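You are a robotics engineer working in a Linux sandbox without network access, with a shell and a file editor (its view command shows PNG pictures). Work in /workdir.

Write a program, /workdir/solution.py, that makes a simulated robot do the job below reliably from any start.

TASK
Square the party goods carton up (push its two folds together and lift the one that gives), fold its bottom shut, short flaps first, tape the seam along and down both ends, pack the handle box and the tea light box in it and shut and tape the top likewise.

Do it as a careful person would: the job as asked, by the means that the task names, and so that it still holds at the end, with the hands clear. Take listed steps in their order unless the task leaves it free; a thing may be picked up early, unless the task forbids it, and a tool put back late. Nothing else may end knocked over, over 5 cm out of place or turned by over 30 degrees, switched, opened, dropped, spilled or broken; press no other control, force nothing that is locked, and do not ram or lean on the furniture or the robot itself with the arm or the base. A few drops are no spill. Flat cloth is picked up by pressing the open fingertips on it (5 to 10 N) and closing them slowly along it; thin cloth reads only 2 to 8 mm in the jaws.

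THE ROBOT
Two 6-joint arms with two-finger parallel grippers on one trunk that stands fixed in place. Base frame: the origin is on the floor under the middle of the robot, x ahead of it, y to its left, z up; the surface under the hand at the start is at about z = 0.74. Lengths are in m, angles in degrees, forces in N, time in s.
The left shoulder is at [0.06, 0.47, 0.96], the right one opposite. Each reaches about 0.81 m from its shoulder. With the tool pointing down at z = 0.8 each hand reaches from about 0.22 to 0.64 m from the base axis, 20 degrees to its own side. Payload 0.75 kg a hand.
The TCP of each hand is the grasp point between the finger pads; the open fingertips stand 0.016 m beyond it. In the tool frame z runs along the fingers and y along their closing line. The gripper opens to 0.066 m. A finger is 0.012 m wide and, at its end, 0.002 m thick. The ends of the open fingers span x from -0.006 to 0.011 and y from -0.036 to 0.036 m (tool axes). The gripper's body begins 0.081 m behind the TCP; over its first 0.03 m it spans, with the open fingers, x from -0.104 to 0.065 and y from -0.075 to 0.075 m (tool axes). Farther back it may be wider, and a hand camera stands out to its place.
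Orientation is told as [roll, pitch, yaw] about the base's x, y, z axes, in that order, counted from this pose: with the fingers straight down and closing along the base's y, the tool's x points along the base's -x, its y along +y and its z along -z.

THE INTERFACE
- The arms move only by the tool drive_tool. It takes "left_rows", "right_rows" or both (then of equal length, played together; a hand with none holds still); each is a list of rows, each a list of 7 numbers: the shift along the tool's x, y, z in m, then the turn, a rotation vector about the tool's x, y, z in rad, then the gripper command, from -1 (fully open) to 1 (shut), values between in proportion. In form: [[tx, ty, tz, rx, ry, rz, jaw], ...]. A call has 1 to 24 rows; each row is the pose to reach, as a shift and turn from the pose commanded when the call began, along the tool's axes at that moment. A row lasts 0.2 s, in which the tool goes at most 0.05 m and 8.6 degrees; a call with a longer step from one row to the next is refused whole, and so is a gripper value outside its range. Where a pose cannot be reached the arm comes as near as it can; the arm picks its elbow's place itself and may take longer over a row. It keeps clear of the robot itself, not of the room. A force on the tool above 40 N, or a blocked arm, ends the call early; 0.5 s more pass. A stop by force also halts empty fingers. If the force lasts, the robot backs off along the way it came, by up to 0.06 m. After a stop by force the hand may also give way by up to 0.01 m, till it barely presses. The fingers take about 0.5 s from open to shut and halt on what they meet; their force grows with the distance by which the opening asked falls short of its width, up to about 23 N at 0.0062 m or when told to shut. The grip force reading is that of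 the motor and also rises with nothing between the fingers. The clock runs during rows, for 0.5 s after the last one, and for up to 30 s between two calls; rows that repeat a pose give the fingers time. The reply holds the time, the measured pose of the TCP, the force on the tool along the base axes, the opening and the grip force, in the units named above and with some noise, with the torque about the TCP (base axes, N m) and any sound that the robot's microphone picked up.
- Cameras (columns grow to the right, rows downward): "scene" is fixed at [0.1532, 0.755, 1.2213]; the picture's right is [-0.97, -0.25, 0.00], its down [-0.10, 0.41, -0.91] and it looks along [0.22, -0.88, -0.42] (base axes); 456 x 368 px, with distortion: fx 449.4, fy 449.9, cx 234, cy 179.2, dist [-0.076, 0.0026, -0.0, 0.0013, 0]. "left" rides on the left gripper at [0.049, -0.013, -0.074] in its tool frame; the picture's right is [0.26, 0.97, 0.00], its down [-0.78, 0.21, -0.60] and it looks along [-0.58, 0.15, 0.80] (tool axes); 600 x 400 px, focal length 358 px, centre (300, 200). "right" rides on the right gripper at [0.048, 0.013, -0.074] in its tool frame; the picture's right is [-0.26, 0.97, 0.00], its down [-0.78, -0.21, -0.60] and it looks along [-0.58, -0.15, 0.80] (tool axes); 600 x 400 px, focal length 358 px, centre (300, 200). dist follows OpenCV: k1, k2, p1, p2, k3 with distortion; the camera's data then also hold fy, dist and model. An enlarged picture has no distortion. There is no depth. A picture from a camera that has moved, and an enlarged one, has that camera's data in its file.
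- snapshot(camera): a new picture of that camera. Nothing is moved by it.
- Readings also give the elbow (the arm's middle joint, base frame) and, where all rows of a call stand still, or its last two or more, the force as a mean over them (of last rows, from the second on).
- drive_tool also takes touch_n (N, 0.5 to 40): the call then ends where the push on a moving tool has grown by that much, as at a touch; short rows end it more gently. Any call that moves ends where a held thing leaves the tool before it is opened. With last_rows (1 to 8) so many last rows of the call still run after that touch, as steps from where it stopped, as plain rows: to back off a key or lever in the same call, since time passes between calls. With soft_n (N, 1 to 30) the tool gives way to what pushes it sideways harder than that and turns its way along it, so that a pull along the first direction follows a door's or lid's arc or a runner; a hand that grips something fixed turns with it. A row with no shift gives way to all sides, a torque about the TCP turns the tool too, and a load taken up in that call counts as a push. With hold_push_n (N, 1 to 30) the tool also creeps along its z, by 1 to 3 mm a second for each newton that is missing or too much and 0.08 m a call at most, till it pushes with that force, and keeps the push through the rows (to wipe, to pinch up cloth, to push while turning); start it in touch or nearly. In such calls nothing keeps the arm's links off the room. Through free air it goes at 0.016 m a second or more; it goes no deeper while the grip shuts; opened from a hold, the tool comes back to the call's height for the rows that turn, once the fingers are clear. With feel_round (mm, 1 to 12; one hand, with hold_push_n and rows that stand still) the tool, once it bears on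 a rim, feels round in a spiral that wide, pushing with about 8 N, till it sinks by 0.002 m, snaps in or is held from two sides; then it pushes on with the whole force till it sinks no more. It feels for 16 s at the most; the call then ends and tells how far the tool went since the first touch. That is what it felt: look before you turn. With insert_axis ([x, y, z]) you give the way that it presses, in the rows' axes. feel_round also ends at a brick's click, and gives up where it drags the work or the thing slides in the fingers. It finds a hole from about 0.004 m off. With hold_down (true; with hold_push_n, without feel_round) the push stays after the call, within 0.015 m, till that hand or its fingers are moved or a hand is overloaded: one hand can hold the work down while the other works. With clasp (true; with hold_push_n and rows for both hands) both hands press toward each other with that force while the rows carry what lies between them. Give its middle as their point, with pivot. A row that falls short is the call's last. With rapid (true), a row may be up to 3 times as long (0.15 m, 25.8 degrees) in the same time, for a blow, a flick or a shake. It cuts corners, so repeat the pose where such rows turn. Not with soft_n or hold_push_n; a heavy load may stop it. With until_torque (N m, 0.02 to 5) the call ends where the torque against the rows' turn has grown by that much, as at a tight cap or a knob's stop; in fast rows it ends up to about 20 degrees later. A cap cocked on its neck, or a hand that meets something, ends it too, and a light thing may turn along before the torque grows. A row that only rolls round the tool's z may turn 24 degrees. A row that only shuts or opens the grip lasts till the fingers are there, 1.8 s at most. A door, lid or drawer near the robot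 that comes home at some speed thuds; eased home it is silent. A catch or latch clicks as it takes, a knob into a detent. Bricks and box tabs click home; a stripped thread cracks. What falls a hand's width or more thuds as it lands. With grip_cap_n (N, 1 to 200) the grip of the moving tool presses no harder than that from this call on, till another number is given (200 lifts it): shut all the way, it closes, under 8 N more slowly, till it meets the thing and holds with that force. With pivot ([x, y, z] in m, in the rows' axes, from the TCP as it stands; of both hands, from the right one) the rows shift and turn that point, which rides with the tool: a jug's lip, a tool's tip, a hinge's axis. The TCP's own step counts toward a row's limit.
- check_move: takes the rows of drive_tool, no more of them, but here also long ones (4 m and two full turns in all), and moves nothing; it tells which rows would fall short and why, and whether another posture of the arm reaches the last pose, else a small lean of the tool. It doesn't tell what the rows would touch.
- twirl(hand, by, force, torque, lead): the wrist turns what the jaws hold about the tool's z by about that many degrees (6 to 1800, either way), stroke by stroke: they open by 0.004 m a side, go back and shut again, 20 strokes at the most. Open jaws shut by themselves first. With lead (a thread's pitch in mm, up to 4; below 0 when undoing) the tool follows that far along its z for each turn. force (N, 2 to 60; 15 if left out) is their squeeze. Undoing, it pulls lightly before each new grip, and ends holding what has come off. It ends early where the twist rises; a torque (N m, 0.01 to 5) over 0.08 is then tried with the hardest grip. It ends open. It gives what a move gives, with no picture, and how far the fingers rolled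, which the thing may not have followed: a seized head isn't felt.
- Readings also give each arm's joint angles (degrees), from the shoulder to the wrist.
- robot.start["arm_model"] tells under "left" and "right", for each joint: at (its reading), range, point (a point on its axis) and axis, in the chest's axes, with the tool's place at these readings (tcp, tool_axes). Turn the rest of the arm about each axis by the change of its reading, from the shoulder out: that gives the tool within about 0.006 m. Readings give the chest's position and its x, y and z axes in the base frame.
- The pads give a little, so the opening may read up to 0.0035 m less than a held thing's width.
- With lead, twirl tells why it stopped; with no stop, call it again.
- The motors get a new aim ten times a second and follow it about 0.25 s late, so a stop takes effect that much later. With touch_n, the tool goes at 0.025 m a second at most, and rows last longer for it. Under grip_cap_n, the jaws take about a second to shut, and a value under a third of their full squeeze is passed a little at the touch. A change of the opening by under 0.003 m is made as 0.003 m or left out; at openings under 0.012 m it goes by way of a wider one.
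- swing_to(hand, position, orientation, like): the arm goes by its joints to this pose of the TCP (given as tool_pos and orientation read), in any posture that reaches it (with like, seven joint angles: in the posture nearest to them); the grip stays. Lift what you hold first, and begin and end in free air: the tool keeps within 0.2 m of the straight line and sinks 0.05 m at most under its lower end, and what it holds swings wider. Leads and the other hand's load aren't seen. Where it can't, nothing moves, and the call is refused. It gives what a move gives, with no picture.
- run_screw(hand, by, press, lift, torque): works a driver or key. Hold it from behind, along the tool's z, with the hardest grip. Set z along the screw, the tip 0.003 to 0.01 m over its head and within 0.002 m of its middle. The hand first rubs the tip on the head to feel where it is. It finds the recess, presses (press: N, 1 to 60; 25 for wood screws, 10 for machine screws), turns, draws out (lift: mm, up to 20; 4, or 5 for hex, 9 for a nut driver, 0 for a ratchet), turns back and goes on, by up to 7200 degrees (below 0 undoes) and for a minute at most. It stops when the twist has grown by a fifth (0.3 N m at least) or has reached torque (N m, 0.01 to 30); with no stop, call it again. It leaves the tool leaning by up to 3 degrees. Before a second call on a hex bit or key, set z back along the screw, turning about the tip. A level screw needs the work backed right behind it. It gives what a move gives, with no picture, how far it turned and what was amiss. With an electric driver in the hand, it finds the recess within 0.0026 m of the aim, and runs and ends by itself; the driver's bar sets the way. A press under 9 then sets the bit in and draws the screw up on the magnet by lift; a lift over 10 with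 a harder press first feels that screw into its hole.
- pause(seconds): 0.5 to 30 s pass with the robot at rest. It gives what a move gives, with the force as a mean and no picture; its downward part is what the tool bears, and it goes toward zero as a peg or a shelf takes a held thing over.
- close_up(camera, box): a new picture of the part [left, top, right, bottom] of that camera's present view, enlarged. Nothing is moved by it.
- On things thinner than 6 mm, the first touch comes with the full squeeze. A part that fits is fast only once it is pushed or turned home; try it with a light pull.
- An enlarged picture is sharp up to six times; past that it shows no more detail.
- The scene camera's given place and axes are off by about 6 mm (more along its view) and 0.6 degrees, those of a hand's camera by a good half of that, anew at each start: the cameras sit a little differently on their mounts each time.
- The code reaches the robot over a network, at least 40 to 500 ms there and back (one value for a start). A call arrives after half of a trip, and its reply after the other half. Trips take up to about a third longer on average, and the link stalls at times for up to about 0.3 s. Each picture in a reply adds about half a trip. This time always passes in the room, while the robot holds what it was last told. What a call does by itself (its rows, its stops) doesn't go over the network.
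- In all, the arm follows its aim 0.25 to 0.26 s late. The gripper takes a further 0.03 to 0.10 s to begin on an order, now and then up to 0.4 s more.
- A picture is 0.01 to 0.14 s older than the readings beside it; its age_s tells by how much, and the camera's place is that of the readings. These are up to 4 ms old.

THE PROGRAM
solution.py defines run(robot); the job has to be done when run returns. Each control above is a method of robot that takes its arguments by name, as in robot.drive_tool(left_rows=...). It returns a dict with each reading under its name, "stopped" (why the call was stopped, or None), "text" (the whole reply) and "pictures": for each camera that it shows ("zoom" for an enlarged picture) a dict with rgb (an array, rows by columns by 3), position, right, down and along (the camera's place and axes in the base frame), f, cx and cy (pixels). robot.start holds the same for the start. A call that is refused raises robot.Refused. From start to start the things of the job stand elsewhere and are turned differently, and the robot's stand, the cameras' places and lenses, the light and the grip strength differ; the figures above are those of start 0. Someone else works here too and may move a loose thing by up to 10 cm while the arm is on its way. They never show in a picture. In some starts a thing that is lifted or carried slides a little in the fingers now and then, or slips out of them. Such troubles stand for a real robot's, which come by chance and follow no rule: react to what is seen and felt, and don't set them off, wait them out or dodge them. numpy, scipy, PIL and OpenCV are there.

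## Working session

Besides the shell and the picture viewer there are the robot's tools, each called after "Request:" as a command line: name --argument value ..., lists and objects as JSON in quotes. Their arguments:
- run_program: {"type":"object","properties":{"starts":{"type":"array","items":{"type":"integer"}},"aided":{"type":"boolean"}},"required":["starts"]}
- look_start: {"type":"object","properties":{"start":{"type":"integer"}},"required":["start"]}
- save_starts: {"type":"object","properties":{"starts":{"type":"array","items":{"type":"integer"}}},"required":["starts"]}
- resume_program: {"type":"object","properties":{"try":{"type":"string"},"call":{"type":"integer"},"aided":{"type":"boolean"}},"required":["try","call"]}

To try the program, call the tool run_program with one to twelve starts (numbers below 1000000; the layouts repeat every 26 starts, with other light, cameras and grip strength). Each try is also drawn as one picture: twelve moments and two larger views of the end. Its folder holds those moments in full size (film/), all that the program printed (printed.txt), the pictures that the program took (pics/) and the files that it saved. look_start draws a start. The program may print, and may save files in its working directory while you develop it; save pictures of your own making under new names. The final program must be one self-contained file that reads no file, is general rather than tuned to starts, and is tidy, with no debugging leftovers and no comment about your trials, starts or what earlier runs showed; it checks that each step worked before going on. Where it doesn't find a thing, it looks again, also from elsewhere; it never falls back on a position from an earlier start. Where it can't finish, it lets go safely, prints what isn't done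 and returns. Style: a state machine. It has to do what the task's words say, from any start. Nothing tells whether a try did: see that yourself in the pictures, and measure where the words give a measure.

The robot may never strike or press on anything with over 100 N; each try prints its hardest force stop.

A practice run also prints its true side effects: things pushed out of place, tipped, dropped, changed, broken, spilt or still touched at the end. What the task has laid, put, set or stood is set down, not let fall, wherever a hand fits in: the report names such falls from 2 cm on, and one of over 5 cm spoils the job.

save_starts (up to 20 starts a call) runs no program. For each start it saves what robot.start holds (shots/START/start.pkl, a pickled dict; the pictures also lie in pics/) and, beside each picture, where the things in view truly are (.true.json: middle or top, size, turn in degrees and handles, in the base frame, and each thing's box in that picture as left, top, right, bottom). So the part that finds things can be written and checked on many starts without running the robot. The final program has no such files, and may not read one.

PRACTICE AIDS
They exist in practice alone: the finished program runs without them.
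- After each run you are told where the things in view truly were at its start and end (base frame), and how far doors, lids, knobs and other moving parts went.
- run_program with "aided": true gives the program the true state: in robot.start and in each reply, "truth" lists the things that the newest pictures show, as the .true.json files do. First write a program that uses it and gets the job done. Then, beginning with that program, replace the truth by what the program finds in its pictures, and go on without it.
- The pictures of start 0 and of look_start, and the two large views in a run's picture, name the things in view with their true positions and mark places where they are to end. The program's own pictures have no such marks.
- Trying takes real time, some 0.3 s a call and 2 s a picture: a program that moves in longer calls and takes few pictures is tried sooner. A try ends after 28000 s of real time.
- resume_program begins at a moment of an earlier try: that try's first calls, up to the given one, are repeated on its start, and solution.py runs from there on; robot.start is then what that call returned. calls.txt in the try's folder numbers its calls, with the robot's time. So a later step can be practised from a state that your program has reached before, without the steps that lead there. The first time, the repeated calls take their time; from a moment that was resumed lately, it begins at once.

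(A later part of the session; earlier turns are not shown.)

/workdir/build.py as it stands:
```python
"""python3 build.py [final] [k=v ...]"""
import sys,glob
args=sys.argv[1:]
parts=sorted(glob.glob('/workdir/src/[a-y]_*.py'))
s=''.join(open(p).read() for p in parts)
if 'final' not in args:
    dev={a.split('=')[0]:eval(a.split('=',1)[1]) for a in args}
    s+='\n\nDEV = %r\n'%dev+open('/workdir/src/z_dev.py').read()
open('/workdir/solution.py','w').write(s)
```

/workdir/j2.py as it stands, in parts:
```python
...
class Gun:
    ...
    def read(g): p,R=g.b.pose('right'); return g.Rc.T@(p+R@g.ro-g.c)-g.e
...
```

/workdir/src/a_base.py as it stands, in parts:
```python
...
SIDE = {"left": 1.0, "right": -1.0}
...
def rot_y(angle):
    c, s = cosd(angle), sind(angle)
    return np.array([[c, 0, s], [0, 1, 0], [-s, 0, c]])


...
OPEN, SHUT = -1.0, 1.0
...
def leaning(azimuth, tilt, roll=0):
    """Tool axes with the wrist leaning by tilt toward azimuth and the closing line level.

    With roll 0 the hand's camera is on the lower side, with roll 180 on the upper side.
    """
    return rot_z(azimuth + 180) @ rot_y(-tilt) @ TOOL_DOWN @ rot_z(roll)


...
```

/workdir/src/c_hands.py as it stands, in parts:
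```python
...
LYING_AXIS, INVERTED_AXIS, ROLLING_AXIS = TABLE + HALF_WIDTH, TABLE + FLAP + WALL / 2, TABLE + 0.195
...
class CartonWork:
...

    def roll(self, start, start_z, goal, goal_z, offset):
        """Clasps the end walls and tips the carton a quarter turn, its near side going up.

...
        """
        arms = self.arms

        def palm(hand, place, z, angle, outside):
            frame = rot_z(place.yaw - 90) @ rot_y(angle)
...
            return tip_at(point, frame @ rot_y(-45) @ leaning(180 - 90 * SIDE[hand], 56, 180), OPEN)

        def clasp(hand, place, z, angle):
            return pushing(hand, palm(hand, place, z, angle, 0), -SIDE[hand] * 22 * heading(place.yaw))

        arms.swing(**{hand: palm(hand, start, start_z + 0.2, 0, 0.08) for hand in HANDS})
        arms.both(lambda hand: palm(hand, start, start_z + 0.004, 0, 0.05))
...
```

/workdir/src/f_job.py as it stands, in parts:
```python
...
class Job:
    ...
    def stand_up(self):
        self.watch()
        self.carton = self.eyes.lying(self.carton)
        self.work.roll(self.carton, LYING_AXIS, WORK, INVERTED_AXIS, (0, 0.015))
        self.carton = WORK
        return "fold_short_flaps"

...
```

```bash
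cd /workdir; python3 - <<'EOF'
s=open('/workdir/src/c_hands.py').read()
s=s.replace("def roll(self, start, start_z, goal, goal_z, offset):","def roll(self, start, start_z, goal, goal_z, offset, squaring=False):")
s=s.replace('''(nearer, higher) off it.
        """
        arms = self.arms
''','''(nearer, higher) off it.
        A carton that can still fold up is taken with level hands, whose pads hold it square.
        """
        arms = self.arms
        twist, tilt, flip = (45, 90, 0) if squaring else (-45, 56, 180)
''')
s=s.replace("frame @ rot_y(-45) @ leaning(180 - 90 * SIDE[hand], 56, 180), OPEN)","frame @ rot_y(twist) @ leaning(180 - 90 * SIDE[hand], tilt, flip), OPEN)")
open('/workdir/src/c_hands.py','w').write(s)
s=open('/workdir/src/f_job.py').read()
s=s.replace("WORK, INVERTED_AXIS, (0, 0.015))","WORK, INVERTED_AXIS, (0.018, 0.015), squaring=True)")
open('/workdir/src/f_job.py','w').write(s)
EOF
python3 build.py "resume=('057',45)"; python3 dry2.py 7 17 22; sed -n 43,46p runs/057_start7/calls.txt
```

```text
7 t=733 == [281] finish t=724
     tight right [('turn_for_taping', 867), ('steer_to', 862), ('steer', 456), ('_traced', 1037)]
17 t=756 == [294] finish t=747
22 t=759 == [294] finish t=750
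43 66.8 s drive_tool
44 69.4 s drive_tool
45 71.0 s drive_tool
46 75.1 s drive_tool
```

```bash
cd /workdir; ls; wc -l src/*.py; cat src/a_base.py
```

```text
__pycache__
build.py
dev.py
dry.py
dry2.py
j2.py
job.py
lay.py
lib.py
mont.py
pics
runs
shots
solution.py
src
start0
view
  305 src/a_base.py
  220 src/c_hands.py
  106 src/d_boxes.py
  123 src/e_gun.py
  165 src/f_job.py
  165 src/z_dev.py
 1084 total
"""Erects the party goods carton, tapes its bottom, packs the two boxes and tapes its top.

The job is a state machine (see Job): each state looks, acts, checks its result and names the
next state. Lengths are in m, angles in degrees, forces in N, all in the robot's base frame.
"""
import itertools
import math
from collections import namedtuple

import cv2
import numpy as np
from scipy.spatial.transform import Rotation

TABLE = 0.74
HANDS = ("left", "right")
SIDE = {"left": 1.0, "right": -1.0}

# The carton: outer half sizes, wall height, flap length, and the flat blank about its front wall.
HALF_LENGTH, HALF_WIDTH, WALL, FLAP, BOARD = 0.1235, 0.0885, 0.121, 0.085, 0.0035
FOLDS = {"left": 0.12, "right": -0.29}
RIM_INVERTED = TABLE + FLAP + WALL
RIM_UPRIGHT = TABLE + 2 * BOARD + WALL
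BOX_SIZES = {"handle box": (0.15, 0.055, 0.038), "tea light box": (0.125, 0.045, 0.036)}


class Trouble(Exception):
    """A step did not work out."""


class Dropped(Trouble):
    """What the hand held has left it."""


# ---------------------------------------------------------------------------- geometry

def vec(*values):
    return np.array(values, float)


UP = vec(0, 0, 1)


def sind(angle):
    return math.sin(math.radians(angle))


def cosd(angle):
    return math.cos(math.radians(angle))


def wrap(angle, period=360):
    return (angle + period / 2) % period - period / 2


def unit(v):
    return np.asarray(v, float) / np.linalg.norm(v)


def heading(azimuth):
    return vec(cosd(azimuth), sind(azimuth), 0)


def azimuth_of(v):
    return math.degrees(math.atan2(v[1], v[0]))


def rot_x(angle):
    c, s = cosd(angle), sind(angle)
    return np.array([[1, 0, 0], [0, c, -s], [0, s, c]])


def rot_y(angle):
    c, s = cosd(angle), sind(angle)
    return np.array([[c, 0, s], [0, 1, 0], [-s, 0, c]])


def rot_z(angle):
    c, s = cosd(angle), sind(angle)
    return np.array([[c, -s, 0], [s, c, 0], [0, 0, 1]])


def rotvec(matrix):
    return Rotation.from_matrix(matrix).as_rotvec()


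def turned(vector):
    return Rotation.from_rotvec(vector).as_matrix()


class Place(namedtuple("Place", "x y yaw")):
    """Where a thing stands on the table."""

    def point(self, along=0.0, across=0.0, z=0.0):
        return vec(self.x, self.y, 0) + rot_z(self.yaw) @ vec(along, across, z)

    def local(self, point):
        return (point - self.point()) @ rot_z(self.yaw)

    def distance(self, other):
        return math.hypot(self.x - other.x, self.y - other.y)

    def toward(self, other, share):
        return Place(*(a + (b - a) * share for a, b in zip(self, other)))

    def corners(self, length, width):
        return np.array([self.point(a * length / 2, b * width / 2)
                         for a, b in ((1, 1), (-1, 1), (-1, -1), (1, -1))])


# ---------------------------------------------------------------------------- the arms

Pose = namedtuple("Pose", "p R jaw")
OPEN, SHUT = -1.0, 1.0
TIP = vec(0.003, 0, 0.016)
TOOL_DOWN = np.diag([-1.0, 1.0, -1.0])
SHOULDER = {"left": vec(0.06, 0.47, 0.96), "right": vec(0.06, -0.47, 0.96)}
UPPER_ARM, FOREARM, HAND = math.hypot(0.3, 0.06), 0.3, 0.1997
ELBOW_OFFSET = math.degrees(math.atan2(0.06, 0.3))
WRIST_TO_TOOL = np.array([[0, 0, 1.0], [0, 1, 0], [-1, 0, 0]])
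JOINT_LOW, JOINT_HIGH = vec(-175, -104, 2, -175, -105, -175), vec(175, 70, 178, 175, 126, 175)
STIFFNESS = vec(85, 240, 350, 140, 600, 20)


def jaw_for(width):
    return float(np.clip(1 - 2 * width / 0.066, OPEN, SHUT))


def leaning(azimuth, tilt, roll=0):
    """Tool axes with the wrist leaning by tilt toward azimuth and the closing line level.

    With roll 0 the hand's camera is on the lower side, with roll 180 on the upper side.
    """
    return rot_z(azimuth + 180) @ rot_y(-tilt) @ TOOL_DOWN @ rot_z(roll)


def tip_at(point, axes, jaw):
    return Pose(point - axes @ TIP, axes, jaw)


def shifted(pose, shift):
    return pose._replace(p=pose.p + shift)


def forward(hand, q):
    """The tool's place and axes at the joint angles q."""
    side = -SIDE[hand]
    base = rot_z(side * q[0])
    forearm = base @ rot_y(q[1] + q[2] - 90)
    wrist = SHOULDER[hand] + base @ rot_y(q[1] + ELBOW_OFFSET) @ UP * UPPER_ARM + forearm[:, 0] * FOREARM
    axes = forearm @ rot_x(side * q[3]) @ rot_y(q[4]) @ rot_x(side * q[5]) @ WRIST_TO_TOOL
    return wrist + axes[:, 2] * HAND, axes


def stretch(hand, pose):
    """How far the wrist is from the shoulder."""
    return np.linalg.norm(pose.p - pose.R[:, 2] * HAND - SHOULDER[hand])


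def posture(hand, pose, margin=0.0):
    """The joint angles for a pose, with the wrist bent forward, or None where it is out of reach."""
    side, reach = -SIDE[hand], stretch(hand, pose)
    if not 0.1 < reach < UPPER_ARM + FOREARM - 1e-4:
        return None
    wrist = pose.p - pose.R[:, 2] * HAND - SHOULDER[hand]
    at_shoulder = math.acos((UPPER_ARM ** 2 + reach ** 2 - FOREARM ** 2) / (2 * UPPER_ARM * reach))
    at_elbow = math.acos((UPPER_ARM ** 2 + FOREARM ** 2 - reach ** 2) / (2 * UPPER_ARM * FOREARM))
    swing = azimuth_of(wrist)
    lift = math.degrees(math.atan2(math.hypot(*wrist[:2]), wrist[2]) - at_shoulder) - ELBOW_OFFSET
    bend = 180 - math.degrees(at_elbow) + ELBOW_OFFSET
    m = (rot_z(swing) @ rot_y(lift + bend - 90)).T @ pose.R @ WRIST_TO_TOOL.T
    q = vec(side * swing, lift, bend, side * math.degrees(math.atan2(m[1, 0], -m[2, 0])),
            math.degrees(math.acos(np.clip(m[0, 0], -1, 1))), side * math.degrees(math.atan2(m[0, 1], m[0, 2])))
    return q if min((q - JOINT_LOW).min(), (JOINT_HIGH - q).min()) >= margin else None


def within_reach(hand, *poses):
    """Whether the arm takes all these poses with something to spare."""
    postures = [posture(hand, pose, 4) for pose in poses]
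    return (all(q is not None and q[4] > 12 for q in postures)
            and all(stretch(hand, pose) < 0.596 for pose in poses)
            and all(np.abs(a - b).max() < 120 for a, b in zip(postures, postures[1:])))


def pushing(hand, pose, force, point=TIP):
    """The command at which the soft joints keep the hand at pose while its point exerts force."""
    q = posture(hand, pose, -10)
    if q is None:
        raise Trouble(f"the {hand} hand cannot reach where it has to push")

    def place(angles):
        p, axes = forward(hand, angles)
        return p + axes @ point

    jacobian = np.array([place(q + 0.01 * e) - place(q) for e in np.eye(6)]) / math.radians(0.01)
    return Pose(*forward(hand, q + np.degrees(jacobian @ force / STIFFNESS)), pose.jaw)


class Arms:
    """Drives the hands through poses in the base frame and keeps the latest readings."""

    def __init__(self, robot):
        self.robot = robot
        self.readings = robot.start
        self.heard = ""
        self.command = {hand: self.pose(hand, OPEN) for hand in HANDS}

    def call(self, tool, **arguments):
        try:
            reply = getattr(self.robot, tool)(**arguments)
        except self.robot.Refused as refusal:
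            raise Trouble(f"the robot refused: {refusal}") from refusal
        if "left_tool_pos" in reply:
            self.readings = reply
        self.heard += " ".join(line for line in reply["text"].splitlines() if line.startswith("heard"))
        return reply

    def listen(self):
        """The sounds since the last time of asking."""
        heard, self.heard = self.heard, ""
        return heard

    def pose(self, hand, jaw=None):
        turn = Rotation.from_euler("xyz", self.readings[hand + "_orientation"], degrees=True)
        return Pose(vec(*self.readings[hand + "_tool_pos"]), turn.as_matrix() @ TOOL_DOWN, jaw)

    def tip(self, hand):
        pose = self.pose(hand)
        return pose.p + pose.R @ TIP

    def width(self, hand):
        return self.readings[hand + "_width"]

    def torque(self, hand):
        return vec(*self.readings[hand + "_ft_torque"])

    def move(self, left=None, right=None, step=0.035, turn=7.0, hold=1, **options):
        """Goes in straight lines through a pose, or a list of poses, for each hand that is given."""
        paths = {hand: path if isinstance(path, list) else [path]
                 for hand, path in zip(HANDS, (left, right)) if path is not None}
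        rows = {hand: [self.command[hand]] for hand in paths}
        for index in range(max(len(path) for path in paths.values())):
            legs = {}
            for hand, path in paths.items():
                start, goal = rows[hand][-1], path[min(index, len(path) - 1)]
                legs[hand] = start, goal, rotvec(start.R.T @ goal.R)
            count = max(max(np.linalg.norm(goal.p - start.p) / step, math.degrees(np.linalg.norm(arc)) / turn)
                        for start, goal, arc in legs.values())
            count = max(1, math.ceil(count - 1e-6))
            for hand, (start, goal, arc) in legs.items():
                rows[hand] += [Pose(start.p + (goal.p - start.p) * share, start.R @ turned(arc * share), goal.jaw)
                               for share in np.arange(1, count + 1) / count]
        rows = {hand: poses[1:] + poses[-1:] * hold for hand, poses in rows.items()}
        for hand, poses in rows.items():
            if posture(hand, poses[-1]) is None:
                raise Trouble(f"the {hand} hand cannot reach {poses[-1].p.round(3)}")
        for first in range(0, len(next(iter(rows.values()))), 24):
            self.drive({hand: poses[first:first + 24] for hand, poses in rows.items()}, options)

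    def drive(self, rows, options):
        arguments = dict(options)
        for hand, poses in rows.items():
            p, axes, _ = self.command[hand]
            arguments[hand + "_rows"] = [
                [float(v) for v in (*((pose.p - p) @ axes), *rotvec(axes.T @ pose.R), pose.jaw)] for pose in poses]
        reply = self.call("drive_tool", **arguments)
        stop = reply["stopped"] or next((line for line in reply["text"].splitlines() if "out of reach" in line), None)
        for hand, poses in rows.items():
            self.command[hand] = self.pose(hand, poses[-1].jaw) if stop else poses[-1]
        if stop:
            raise (Dropped if "left the tool" in stop else Trouble)(stop.split(";")[0])

    def both(self, path_of, **options):
        self.move(**{hand: path_of(hand) for hand in HANDS}, **options)

    def swing(self, left=None, right=None, step=0.035, turn=7.0):
        """Goes by the joints to a pose for each hand that is given."""
        goals = {hand: goal for hand, goal in zip(HANDS, (left, right)) if goal is not None}
        ends = {}
        for hand, goal in goals.items():
            start, end = posture(hand, self.command[hand], -10), posture(hand, goal)
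            if start is None:
                start = np.delete(self.readings[hand + "_joint angles"], 2)
            if end is None:
                raise Trouble(f"the {hand} hand cannot reach {goal.p.round(3)}")
            ends[hand] = start, end
        for count in itertools.count(2):
            paths = {hand: [Pose(*forward(hand, start + (end - start) * share), goals[hand].jaw)
                            for share in np.linspace(0, 1, count + 1)] for hand, (start, end) in ends.items()}
            if all(np.linalg.norm(b.p - a.p) < step and math.degrees(np.linalg.norm(rotvec(a.R.T @ b.R))) < turn
                   for path in paths.values() for a, b in zip(path, path[1:])):
                break
        self.move(**{hand: path[1:] for hand, path in paths.items()}, step=step, turn=turn)

    def settle(self, axes=(1, 1, 1), tolerance=0.0015, **goals):
        """Corrects the commands till the hands read where they should; returns the corrections."""
        for _ in range(4):
            errors = {hand: (goal.p - self.pose(hand).p) * axes for hand, goal in goals.items()}
            if all(np.abs(error).max() < tolerance for error in errors.values()):
                break
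            self.move(**{hand: shifted(self.command[hand], np.clip(error, -0.012, 0.012))
                         for hand, error in errors.items()})
        return {hand: self.command[hand].p - goal.p for hand, goal in goals.items()}

    def grip(self, hand, jaw, hold=3, **options):
        self.move(**{hand: self.command[hand]._replace(jaw=jaw)}, hold=hold, **options)
```

```bash
cd /workdir; cat src/c_hands.py; cat src/f_job.py
```

```text
# ---------------------------------------------------------------------------- handling the carton

WATCH = {"left": Pose(vec(0.34, 0.22, 1.20), leaning(100, 15), OPEN),
         "right": Pose(vec(0.34, -0.37, 1.20), leaning(255, 15), OPEN)}
BLANK_MIDDLE = sum(FOLDS.values()) / 2
LYING_AXIS, INVERTED_AXIS, ROLLING_AXIS = TABLE + HALF_WIDTH, TABLE + FLAP + WALL / 2, TABLE + 0.195


def flap_point(carton, outward, hinge, rim, angle, radius, sideways=0.0):
    """A point just off a flap's outer face; outward is its wall's bearing in the carton's frame."""
    wall = Place(carton.x, carton.y, carton.yaw + outward)
    return wall.point(hinge - radius * sind(angle) + 0.003 * cosd(angle), sideways,
                      rim + radius * cosd(angle) + 0.003 * sind(angle))


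class CartonWork:
    """The moves that the two hands make on the carton."""

    def __init__(self, arms):
        self.arms = arms

    def drag(self, start, goal, grips):
        """Slides the flat blank under the fingertips; grips says how far along it each hand presses."""
        steps = math.ceil(max(start.distance(goal) / 0.02, abs(goal.yaw - start.yaw) / 4, 1))
        places = [start.toward(goal, share) for share in np.linspace(0, 1, steps + 1)]
        paths = {hand: self.pressing_path(hand, places, along) for hand, along in grips.items()}
        if not all(paths.values()):
            return False
        self.arms.swing(**{hand: shifted(path[0], 0.12 * UP) for hand, path in paths.items()})
        self.arms.move(**{hand: shifted(path[0], 0.015 * UP) for hand, path in paths.items()})
        pressed = {hand: [pushing(hand, pose, -10 * UP) for pose in path] for hand, path in paths.items()}
        self.arms.move(**{hand: path[0] for hand, path in pressed.items()}, step=0.012)
        self.arms.move(**pressed, step=0.025, hold=2)
        self.arms.move(**{hand: shifted(path[-1], 0.02 * UP) for hand, path in paths.items()}, step=0.015)
        self.arms.move(**{hand: shifted(path[-1], 0.12 * UP) for hand, path in paths.items()})
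        return True

    @staticmethod
    def pressing_path(hand, places, along):
        """The most upright hand that reaches a spot of the blank at all of its places, if any does."""
        across = float(np.clip(min(place.x for place in places) - 0.35, -0.05, 0.04))
        points = [place.point(along, across, TABLE + 0.011) for place in places]
        lean = azimuth_of(SHOULDER[hand] - np.mean(points, axis=0))
        for tilt in (5, 15, 23, 30):
            path = [tip_at(point, leaning(lean, tilt), SHUT) for point in points]
            if within_reach(hand, shifted(path[0], 0.12 * UP), *path, shifted(path[-1], 0.12 * UP)):
                return path
        return None

    def raise_fold(self, blank, opening):
        """Pushes the two folds together and lifts the right one, till the carton lies open on its side.

        That fold gives only when its upper layer is pushed. So the right hand, leaning outward,
        stands on its outer finger, and the opening sets the height of the inner one.
        """
        arms = self.arms
        along = heading(blank.yaw)
        jaws = {"left": SHUT, "right": jaw_for(opening)}
        axes = {hand: leaning(blank.yaw + 90 - 90 * SIDE[hand], 29, -90 * SIDE[hand]) for hand in HANDS}
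        inner = {"left": TIP, "right": TIP + vec(0, opening / 2, 0)}
        standing = {"left": TABLE, "right": TABLE + opening * sind(29)}

        def finger(hand, point, force=0 * UP):
            return pushing(hand, Pose(point - axes[hand] @ inner[hand], axes[hand], jaws[hand]), force)

        def at_fold(hand, outside, rise, inward=0.0, down=0.0):
            point = blank.point(FOLDS[hand] + SIDE[hand] * outside, 0, standing[hand] + rise)
            return finger(hand, point, -inward * SIDE[hand] * along - down * UP)

        arms.swing(**{hand: at_fold(hand, 0.022, 0.13) for hand in HANDS})
        arms.both(lambda hand: at_fold(hand, 0.022, 0.02))
        arms.both(lambda hand: at_fold(hand, 0.022, 0, down=8), step=0.006)
        arms.both(lambda hand: at_fold(hand, -0.006, 0, down=8), step=0.005)
        arms.both(lambda hand: at_fold(hand, -0.006, 0, inward=20, down=8), step=0.005)
        self.check_clasp((FOLDS["left"] - FOLDS["right"]) / 2)
        arms.move(right=at_fold("right", -0.006, 0.025, inward=20), step=0.005, hold=2)

        anchor = blank.point(blank.local(arms.tip("left"))[0], 0, TABLE)

        def lifting(angle, force):
            point = anchor - (0.24 + 0.17 * cosd(angle)) * along + (0.006 + 0.17 * sind(angle)) * UP
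            return finger("right", point, force * unit(anchor - point))

        arms.move(left=finger("left", anchor, -11 * along - 6 * UP), step=0.01,
                  right=[lifting(20, 17), lifting(30, 13), lifting(40, 9), lifting(50, 7)])
        axes["left"] = leaning(blank.yaw, 45, -90)
        arms.move(left=finger("left", anchor, -5 * along - 3 * UP), step=0.01)
        arms.move(right=[lifting(angle, 5) for angle in range(55, 116, 5)], step=0.015)
        arms.move(right=[lifting(angle, 0) for angle in range(110, 80, -5)], step=0.015)
        arms.both(lambda hand: [shifted(arms.command[hand], SIDE[hand] * out * along + rise * UP)
                                for out, rise in ((0.01, 0.03), (0.08, 0.07))], step=0.015)
        arms.move(left=shifted(arms.command["left"], 0.13 * UP))

    def roll(self, start, start_z, goal, goal_z, offset, squaring=False):
        """Clasps the end walls and tips the carton a quarter turn, its near side going up.

        The heights are those of the walls' middle; the clasp lies by offset (nearer, higher) off it.
        A carton that can still fold up is taken with level hands, whose pads hold it square.
        """
        arms = self.arms
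        twist, tilt, flip = (45, 90, 0) if squaring else (-45, 56, 180)

        def palm(hand, place, z, angle, outside):
            frame = rot_z(place.yaw - 90) @ rot_y(angle)
            point = place.point(z=z) + frame @ vec(-offset[0], SIDE[hand] * (HALF_LENGTH + outside), offset[1])
            return tip_at(point, frame @ rot_y(twist) @ leaning(180 - 90 * SIDE[hand], tilt, flip), OPEN)

        def clasp(hand, place, z, angle):
            return pushing(hand, palm(hand, place, z, angle, 0), -SIDE[hand] * 22 * heading(place.yaw))

        arms.swing(**{hand: palm(hand, start, start_z + 0.2, 0, 0.08) for hand in HANDS})
        arms.both(lambda hand: palm(hand, start, start_z + 0.004, 0, 0.05))
        arms.both(lambda hand: palm(hand, start, start_z + 0.004, 0, 0.01), step=0.012)
        arms.both(lambda hand: clasp(hand, start, start_z + 0.004, 0), step=0.01, hold=2)
        self.check_clasp(HALF_LENGTH)
        sag = np.mean([arms.tip(hand)[2] for hand in HANDS]) - start_z - offset[1]
        arms.both(lambda hand: [clasp(hand, start, ROLLING_AXIS, 0)]
                  + [clasp(hand, start.toward(goal, share), ROLLING_AXIS, 90 * share)
                     for share in np.linspace(0, 1, 10)[1:]]
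                  + [clasp(hand, goal, goal_z + 0.02, 90)], step=0.02, turn=5.1)
        self.check_clasp(HALF_LENGTH)
        drop = np.mean([arms.tip(hand)[2] for hand in HANDS]) - (goal_z + offset[0] + sag) + 0.004
        arms.both(lambda hand: shifted(arms.command[hand], -drop * UP), step=0.008)
        arms.both(lambda hand: palm(hand, goal, goal_z + 0.005, 90, 0.03), step=0.01)
        arms.both(lambda hand: palm(hand, goal, goal_z + 0.18, 90, 0.09))

    def check_clasp(self, half):
        span = np.linalg.norm(self.arms.tip("left") - self.arms.tip("right"))
        print("span", round(span - 2 * half, 4))
        if abs(span - 2 * half) > 0.025:
            raise Trouble("the carton is not between the hands")

    def steer(self, start, goal, outward, z):
        """Slides and turns the carton between two fingertips; outward is the left one's wall."""
        arms = self.arms
        half = HALF_WIDTH if outward % 180 else HALF_LENGTH

        def finger(hand, place, outside, back=0.0, rise=0.0):
            normal = place.yaw + outward
            lean = np.clip(normal, 72, 100) if hand == "left" else np.clip(normal + 180, 256, 295)
            point = place.point(z=z + rise) + SIDE[hand] * (half + outside) * heading(normal)
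            return tip_at(point + back * heading(lean), leaning(lean, 68), SHUT)

        def pinch(hand, place):
            return pushing(hand, finger(hand, place, 0), -SIDE[hand] * 9 * heading(place.yaw + outward))

        steps = math.ceil(max(abs(goal.yaw - start.yaw) / 5, 1))
        arms.swing(**{hand: finger(hand, start, 0.02, 0.09, 0.18) for hand in HANDS})
        arms.both(lambda hand: [finger(hand, start, 0.02, 0.07, 0.02), finger(hand, start, 0.02)])
        arms.both(lambda hand: pinch(hand, start), step=0.01)
        self.check_clasp(half)
        arms.both(lambda hand: [pinch(hand, start.toward(goal, share)) for share in np.linspace(0, 1, steps + 1)],
                  step=0.02, hold=2)
        arms.both(lambda hand: finger(hand, goal, 0.02), step=0.01, hold=0)
        arms.both(lambda hand: [finger(hand, goal, 0.02, 0.07, 0.02), finger(hand, goal, 0.02, 0.09, 0.18)])

    def crease_short_flaps(self, carton, rim):
        """Folds both short flaps well past level, so that they stay in when let go."""
        arms = self.arms

        def finger(hand, angle, radius, tilt, rise=0.0):
            outward = 90 - 90 * SIDE[hand]
            point = flap_point(carton, outward, 0.12, rim, angle, radius) + rise * UP
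            return tip_at(point, leaning(carton.yaw + outward, tilt, 180), SHUT)

        arms.swing(**{hand: finger(hand, -45, 0.075, 35, 0.09) for hand in HANDS})
        arms.both(lambda hand: finger(hand, -45, 0.06, 35))
        arms.settle(**{hand: finger(hand, -45, 0.06, 35) for hand in HANDS})
        inward = [(angle, 0.055, 35) for angle in range(-30, 61, 15)]
        inward += [(75, 0.05, 28), (90, 0.046, 20), (105, 0.043, 12)]
        inward += [(angle, 0.04, 5) for angle in (120, 135, 150, 162)]
        arms.both(lambda hand: [finger(hand, *stage) for stage in inward], step=0.015, hold=2)
        arms.both(lambda hand: [finger(hand, angle, 0.04, 5) for angle in (145, 125, 105, 85)]
                  + [finger(hand, 85, 0.04, 5, 0.04), finger(hand, 85, 0.03, 15, 0.12)], step=0.02)

    def shut_long_flaps(self, carton, rim):
        """Folds both long flaps down and leaves the left hand astride the seam, holding them."""
        arms = self.arms

        def fingers(hand, angle, radius=0.058, rise=0.0):
            outward = -90 * SIDE[hand]
            point = flap_point(carton, outward, 0.085, rim + BOARD, angle, radius, -0.03 * SIDE[hand]) + rise * UP
            return tip_at(point, leaning(carton.yaw + outward, 45), OPEN)

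        arms.swing(**{hand: fingers(hand, -45, 0.08, 0.08) for hand in HANDS})
        arms.both(lambda hand: fingers(hand, -45, 0.065))
        arms.both(lambda hand: [fingers(hand, angle) for angle in range(-30, 91, 15)]
                  + [pushing(hand, fingers(hand, 90), -6 * UP)], step=0.015, hold=2)
        arms.move(left=[fingers("left", angle) for angle in (75, 55, 35, 20)] + [fingers("left", 20, rise=0.04)],
                  step=0.02)

        def astride(across, height):
            return tip_at(carton.point(0.085, across, rim + BOARD + height), leaning(carton.yaw - 22, 30), OPEN)

        arms.move(left=[astride(-0.05, 0.10), astride(-0.04, 0.06)])
        trim = arms.settle(axes=(1, 1, 0), left=astride(-0.04, 0.06))["left"]
        arms.move(left=[shifted(astride(*stage), trim) for stage in ((-0.02, 0.04), (-0.008, 0.025), (0, 0.008))],
                  step=0.012)
        arms.move(left=pushing("left", shifted(astride(0, 0), trim), -17 * UP), step=0.01)
        arms.move(right=[fingers("right", 90, rise=0.02), fingers("right", 30, 0.08, 0.02),
                         fingers("right", -45, 0.09, 0.06)], step=0.02)

    def lift_left(self):
        """Takes the left hand off the carton's top and to the side."""
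        lifted = shifted(self.arms.pose("left", OPEN), 0.025 * UP)
        self.arms.move(left=[lifted, shifted(lifted, vec(0.02, 0.2, 0.04))], step=0.025)

    def steady(self, carton, top):
        """Presses on the left flap from the side, clear of the seam, so that the carton does not slide."""
        arms = self.arms

        def fingers(across, height):
            return tip_at(carton.point(0, across, top + height), leaning(carton.yaw - 90, 30, 180), OPEN)

        arms.swing(left=fingers(-0.2, 0.06))
        arms.move(left=fingers(-0.062, 0.015), step=0.025)
        trim = arms.settle(axes=(1, 1, 0), left=fingers(-0.062, 0.015))["left"]
        arms.move(left=pushing("left", shifted(fingers(-0.06, 0), trim), -16 * UP), step=0.01)


# ---------------------------------------------------------------------------- the job

WORK = Place(0.365, -0.045, 90)
TAPING = {"bottom": Place(0.37, -0.10, 167), "top": Place(0.395, -0.10, 167)}
RIM = {"bottom": RIM_INVERTED, "top": RIM_UPRIGHT}
OPENINGS = (0.020, 0.0165, 0.0235)


class Job:
    """The state machine. Each state returns the name of the next one, or None at the end."""

    def __init__(self, robot):
        self.arms = Arms(robot)
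        self.eyes = Eyes(self.arms)
        self.work = CartonWork(self.arms)
        self.box_work = BoxWork(self.arms, self.eyes)
        self.gun_work = GunWork(self.arms, self.eyes)
        self.end = "bottom"
        self.carton = self.gun = self.gun_home = self.blank_goal = None
        self.boxes = {}
        self.to_pack = list(BOX_SIZES)
        self.lifts = 0

    def watch(self):
        self.arms.swing(**WATCH)

    def see_standing(self):
        self.watch()
        self.carton = self.eyes.standing(self.carton, self.end)
        return self.carton

    def survey(self):
        self.arms.swing(left=WATCH["left"], right=Pose(vec(0.33, -0.55, 1.10), leaning(180, 0), OPEN))
        self.gun = self.gun_home = self.eyes.gun()
        self.blank_goal = Place(0.39, max(-0.09, self.gun.y + 0.053 + 0.45), 90)
        return "make_room"

    def make_room(self):
        """Moves each box that lies in the way, or where it cannot be taken for packing, to the left."""
        self.arms.swing(left=Pose(vec(0.33, 0.15, 1.13), leaning(150, 5), OPEN), right=WATCH["right"])
        self.boxes = self.eyes.boxes(self.to_pack)
        outlines = {name: place.corners(*BOX_SIZES[name][:2]) for name, place in self.boxes.items()}
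        row = self.blank_goal.y + 0.305
        for name in sorted(self.boxes, key=lambda name: self.boxes[name].x):
            if outlines[name][:, 1].min() < row - 0.045 or not self.packing_grasp(name, self.boxes[name]):
                self.park(name, row, [outline for other, outline in outlines.items() if other != name])
                return "make_room"
        return "place_blank"

    @staticmethod
    def packing_grasp(name, place):
        return next((grasp for grasp in PACKING_GRASPS if can_grasp(name, place, grasp)), None)

    def park(self, name, row, others):
        place = self.boxes[name]
        slots = [Place(x, row + shift, 0) for shift in (0, 0.04, 0.08) for x in (0.365, 0.55, 0.34, 0.58, 0.61, 0.46)]
        slots = [slot for slot in slots if self.packing_grasp(name, slot)
                 and all(gap_between(slot.corners(*BOX_SIZES[name][:2]), other) > 0.03 for other in others)]
        for grasp in (grasp for grasp in ANY_GRASP if can_grasp(name, place, grasp)):
            for slot, turn in itertools.product(slots, (0, 180)):
                slot, level = slot._replace(yaw=turn), grasp._replace(roll=0)
                if can_grasp(name, slot, level):
                    print("park", name, place, grasp, slot)
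                    self.box_work.put(name, slot, level, self.box_work.pick(name, place, grasp))
                    return
        raise Trouble(f"the {name} cannot be moved out of the way")

    def place_blank(self):
        """Slides the flat carton to where both hands reach its folds."""
        self.watch()
        self.carton, goal = self.eyes.blank(self.carton), self.blank_goal
        if self.carton.distance(goal) < 0.02 and abs(self.carton.yaw - goal.yaw) < 7:
            return "square_up"
        if self.work.drag(self.carton, goal, {"left": 0.07, "right": -0.2}):
            return "place_blank"
        nearer = Place(min(self.carton.x, goal.x), goal.y, self.carton.yaw)
        if self.work.drag(self.carton, nearer, {"right": BLANK_MIDDLE}):
            return "place_blank"
        raise Trouble("the flat carton is out of reach")

    def square_up(self):
        self.lifts += 1
        self.work.raise_fold(self.carton, OPENINGS[(self.lifts - 1) % len(OPENINGS)])
        return "stand_up"

    def stand_up(self):
        self.watch()
        self.carton = self.eyes.lying(self.carton)
        self.work.roll(self.carton, LYING_AXIS, WORK, INVERTED_AXIS, (0.018, 0.015), squaring=True)
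        self.carton = WORK
        return "fold_short_flaps"

    def fold_short_flaps(self):
        self.work.crease_short_flaps(self.see_standing(), RIM[self.end])
        return "turn_for_taping"

    def steer_to(self, goal):
        """Takes the carton one stage toward goal; tells whether it was there already."""
        carton = self.see_standing()
        if carton.distance(goal) < 0.015 and abs(carton.yaw - goal.yaw) < 6:
            return True
        z = INVERTED_AXIS if self.end == "bottom" else TABLE + 0.09
        by_ends = carton.yaw < 118 or (carton.yaw < 138 and goal.yaw < 128)
        if by_ends != (goal.yaw < 128):
            goal = WORK.toward(TAPING[self.end], 0.5)
        self.work.steer(carton, goal, 0 if by_ends else -90, z)
        self.carton = goal
        return False

    def turn_for_taping(self):
        return "fold_long_flaps" if self.steer_to(TAPING[self.end]) else "turn_for_taping"

    def fold_long_flaps(self):
        self.work.shut_long_flaps(self.carton, RIM[self.end])
        return "take_gun"

    def take_gun(self):
        self.gun = self.gun_work.take(self.gun)
        return "tape"

    def tape(self):
        gun, carton, top = self.gun_work, self.carton, RIM[self.end] + BOARD
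        gun.line_up(carton, top)
        gun.tape_far_end(carton, top)
        self.work.lift_left()
        self.work.steady(carton, top)
        gun.tape_middle(carton, top)
        gun.tape_near_end(carton, top)
        self.work.lift_left()
        return "return_gun"

    def return_gun(self):
        self.gun_work.carry_back()
        self.gun_work.put_back(self.gun_home)
        self.gun = self.gun_home
        return "turn_back" if self.end == "bottom" else "finish"

    def turn_back(self):
        return "tip_over" if self.steer_to(WORK) else "turn_back"

    def tip_over(self):
        self.work.roll(self.carton, INVERTED_AXIS, WORK, LYING_AXIS, (0.015, 0))
        return "set_upright"

    def set_upright(self):
        self.watch()
        self.carton = self.eyes.tipped(WORK)
        self.work.roll(self.carton, LYING_AXIS, WORK, RIM_UPRIGHT - WALL / 2, (0.022, 0.015))
        self.carton, self.end = WORK, "top"
        return "pack"

    def pack(self):
        name = self.to_pack[0]
        carton = self.see_standing()
        place = self.boxes[name]
        height = self.box_work.pick(name, place, self.packing_grasp(name, place))
        self.box_work.pack(name, carton, 20 if len(self.to_pack) == 2 else -15, height)
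        self.to_pack.remove(name)
        return "pack" if self.to_pack else "fold_short_flaps"

    def finish(self):
        self.see_standing()
        return None
```

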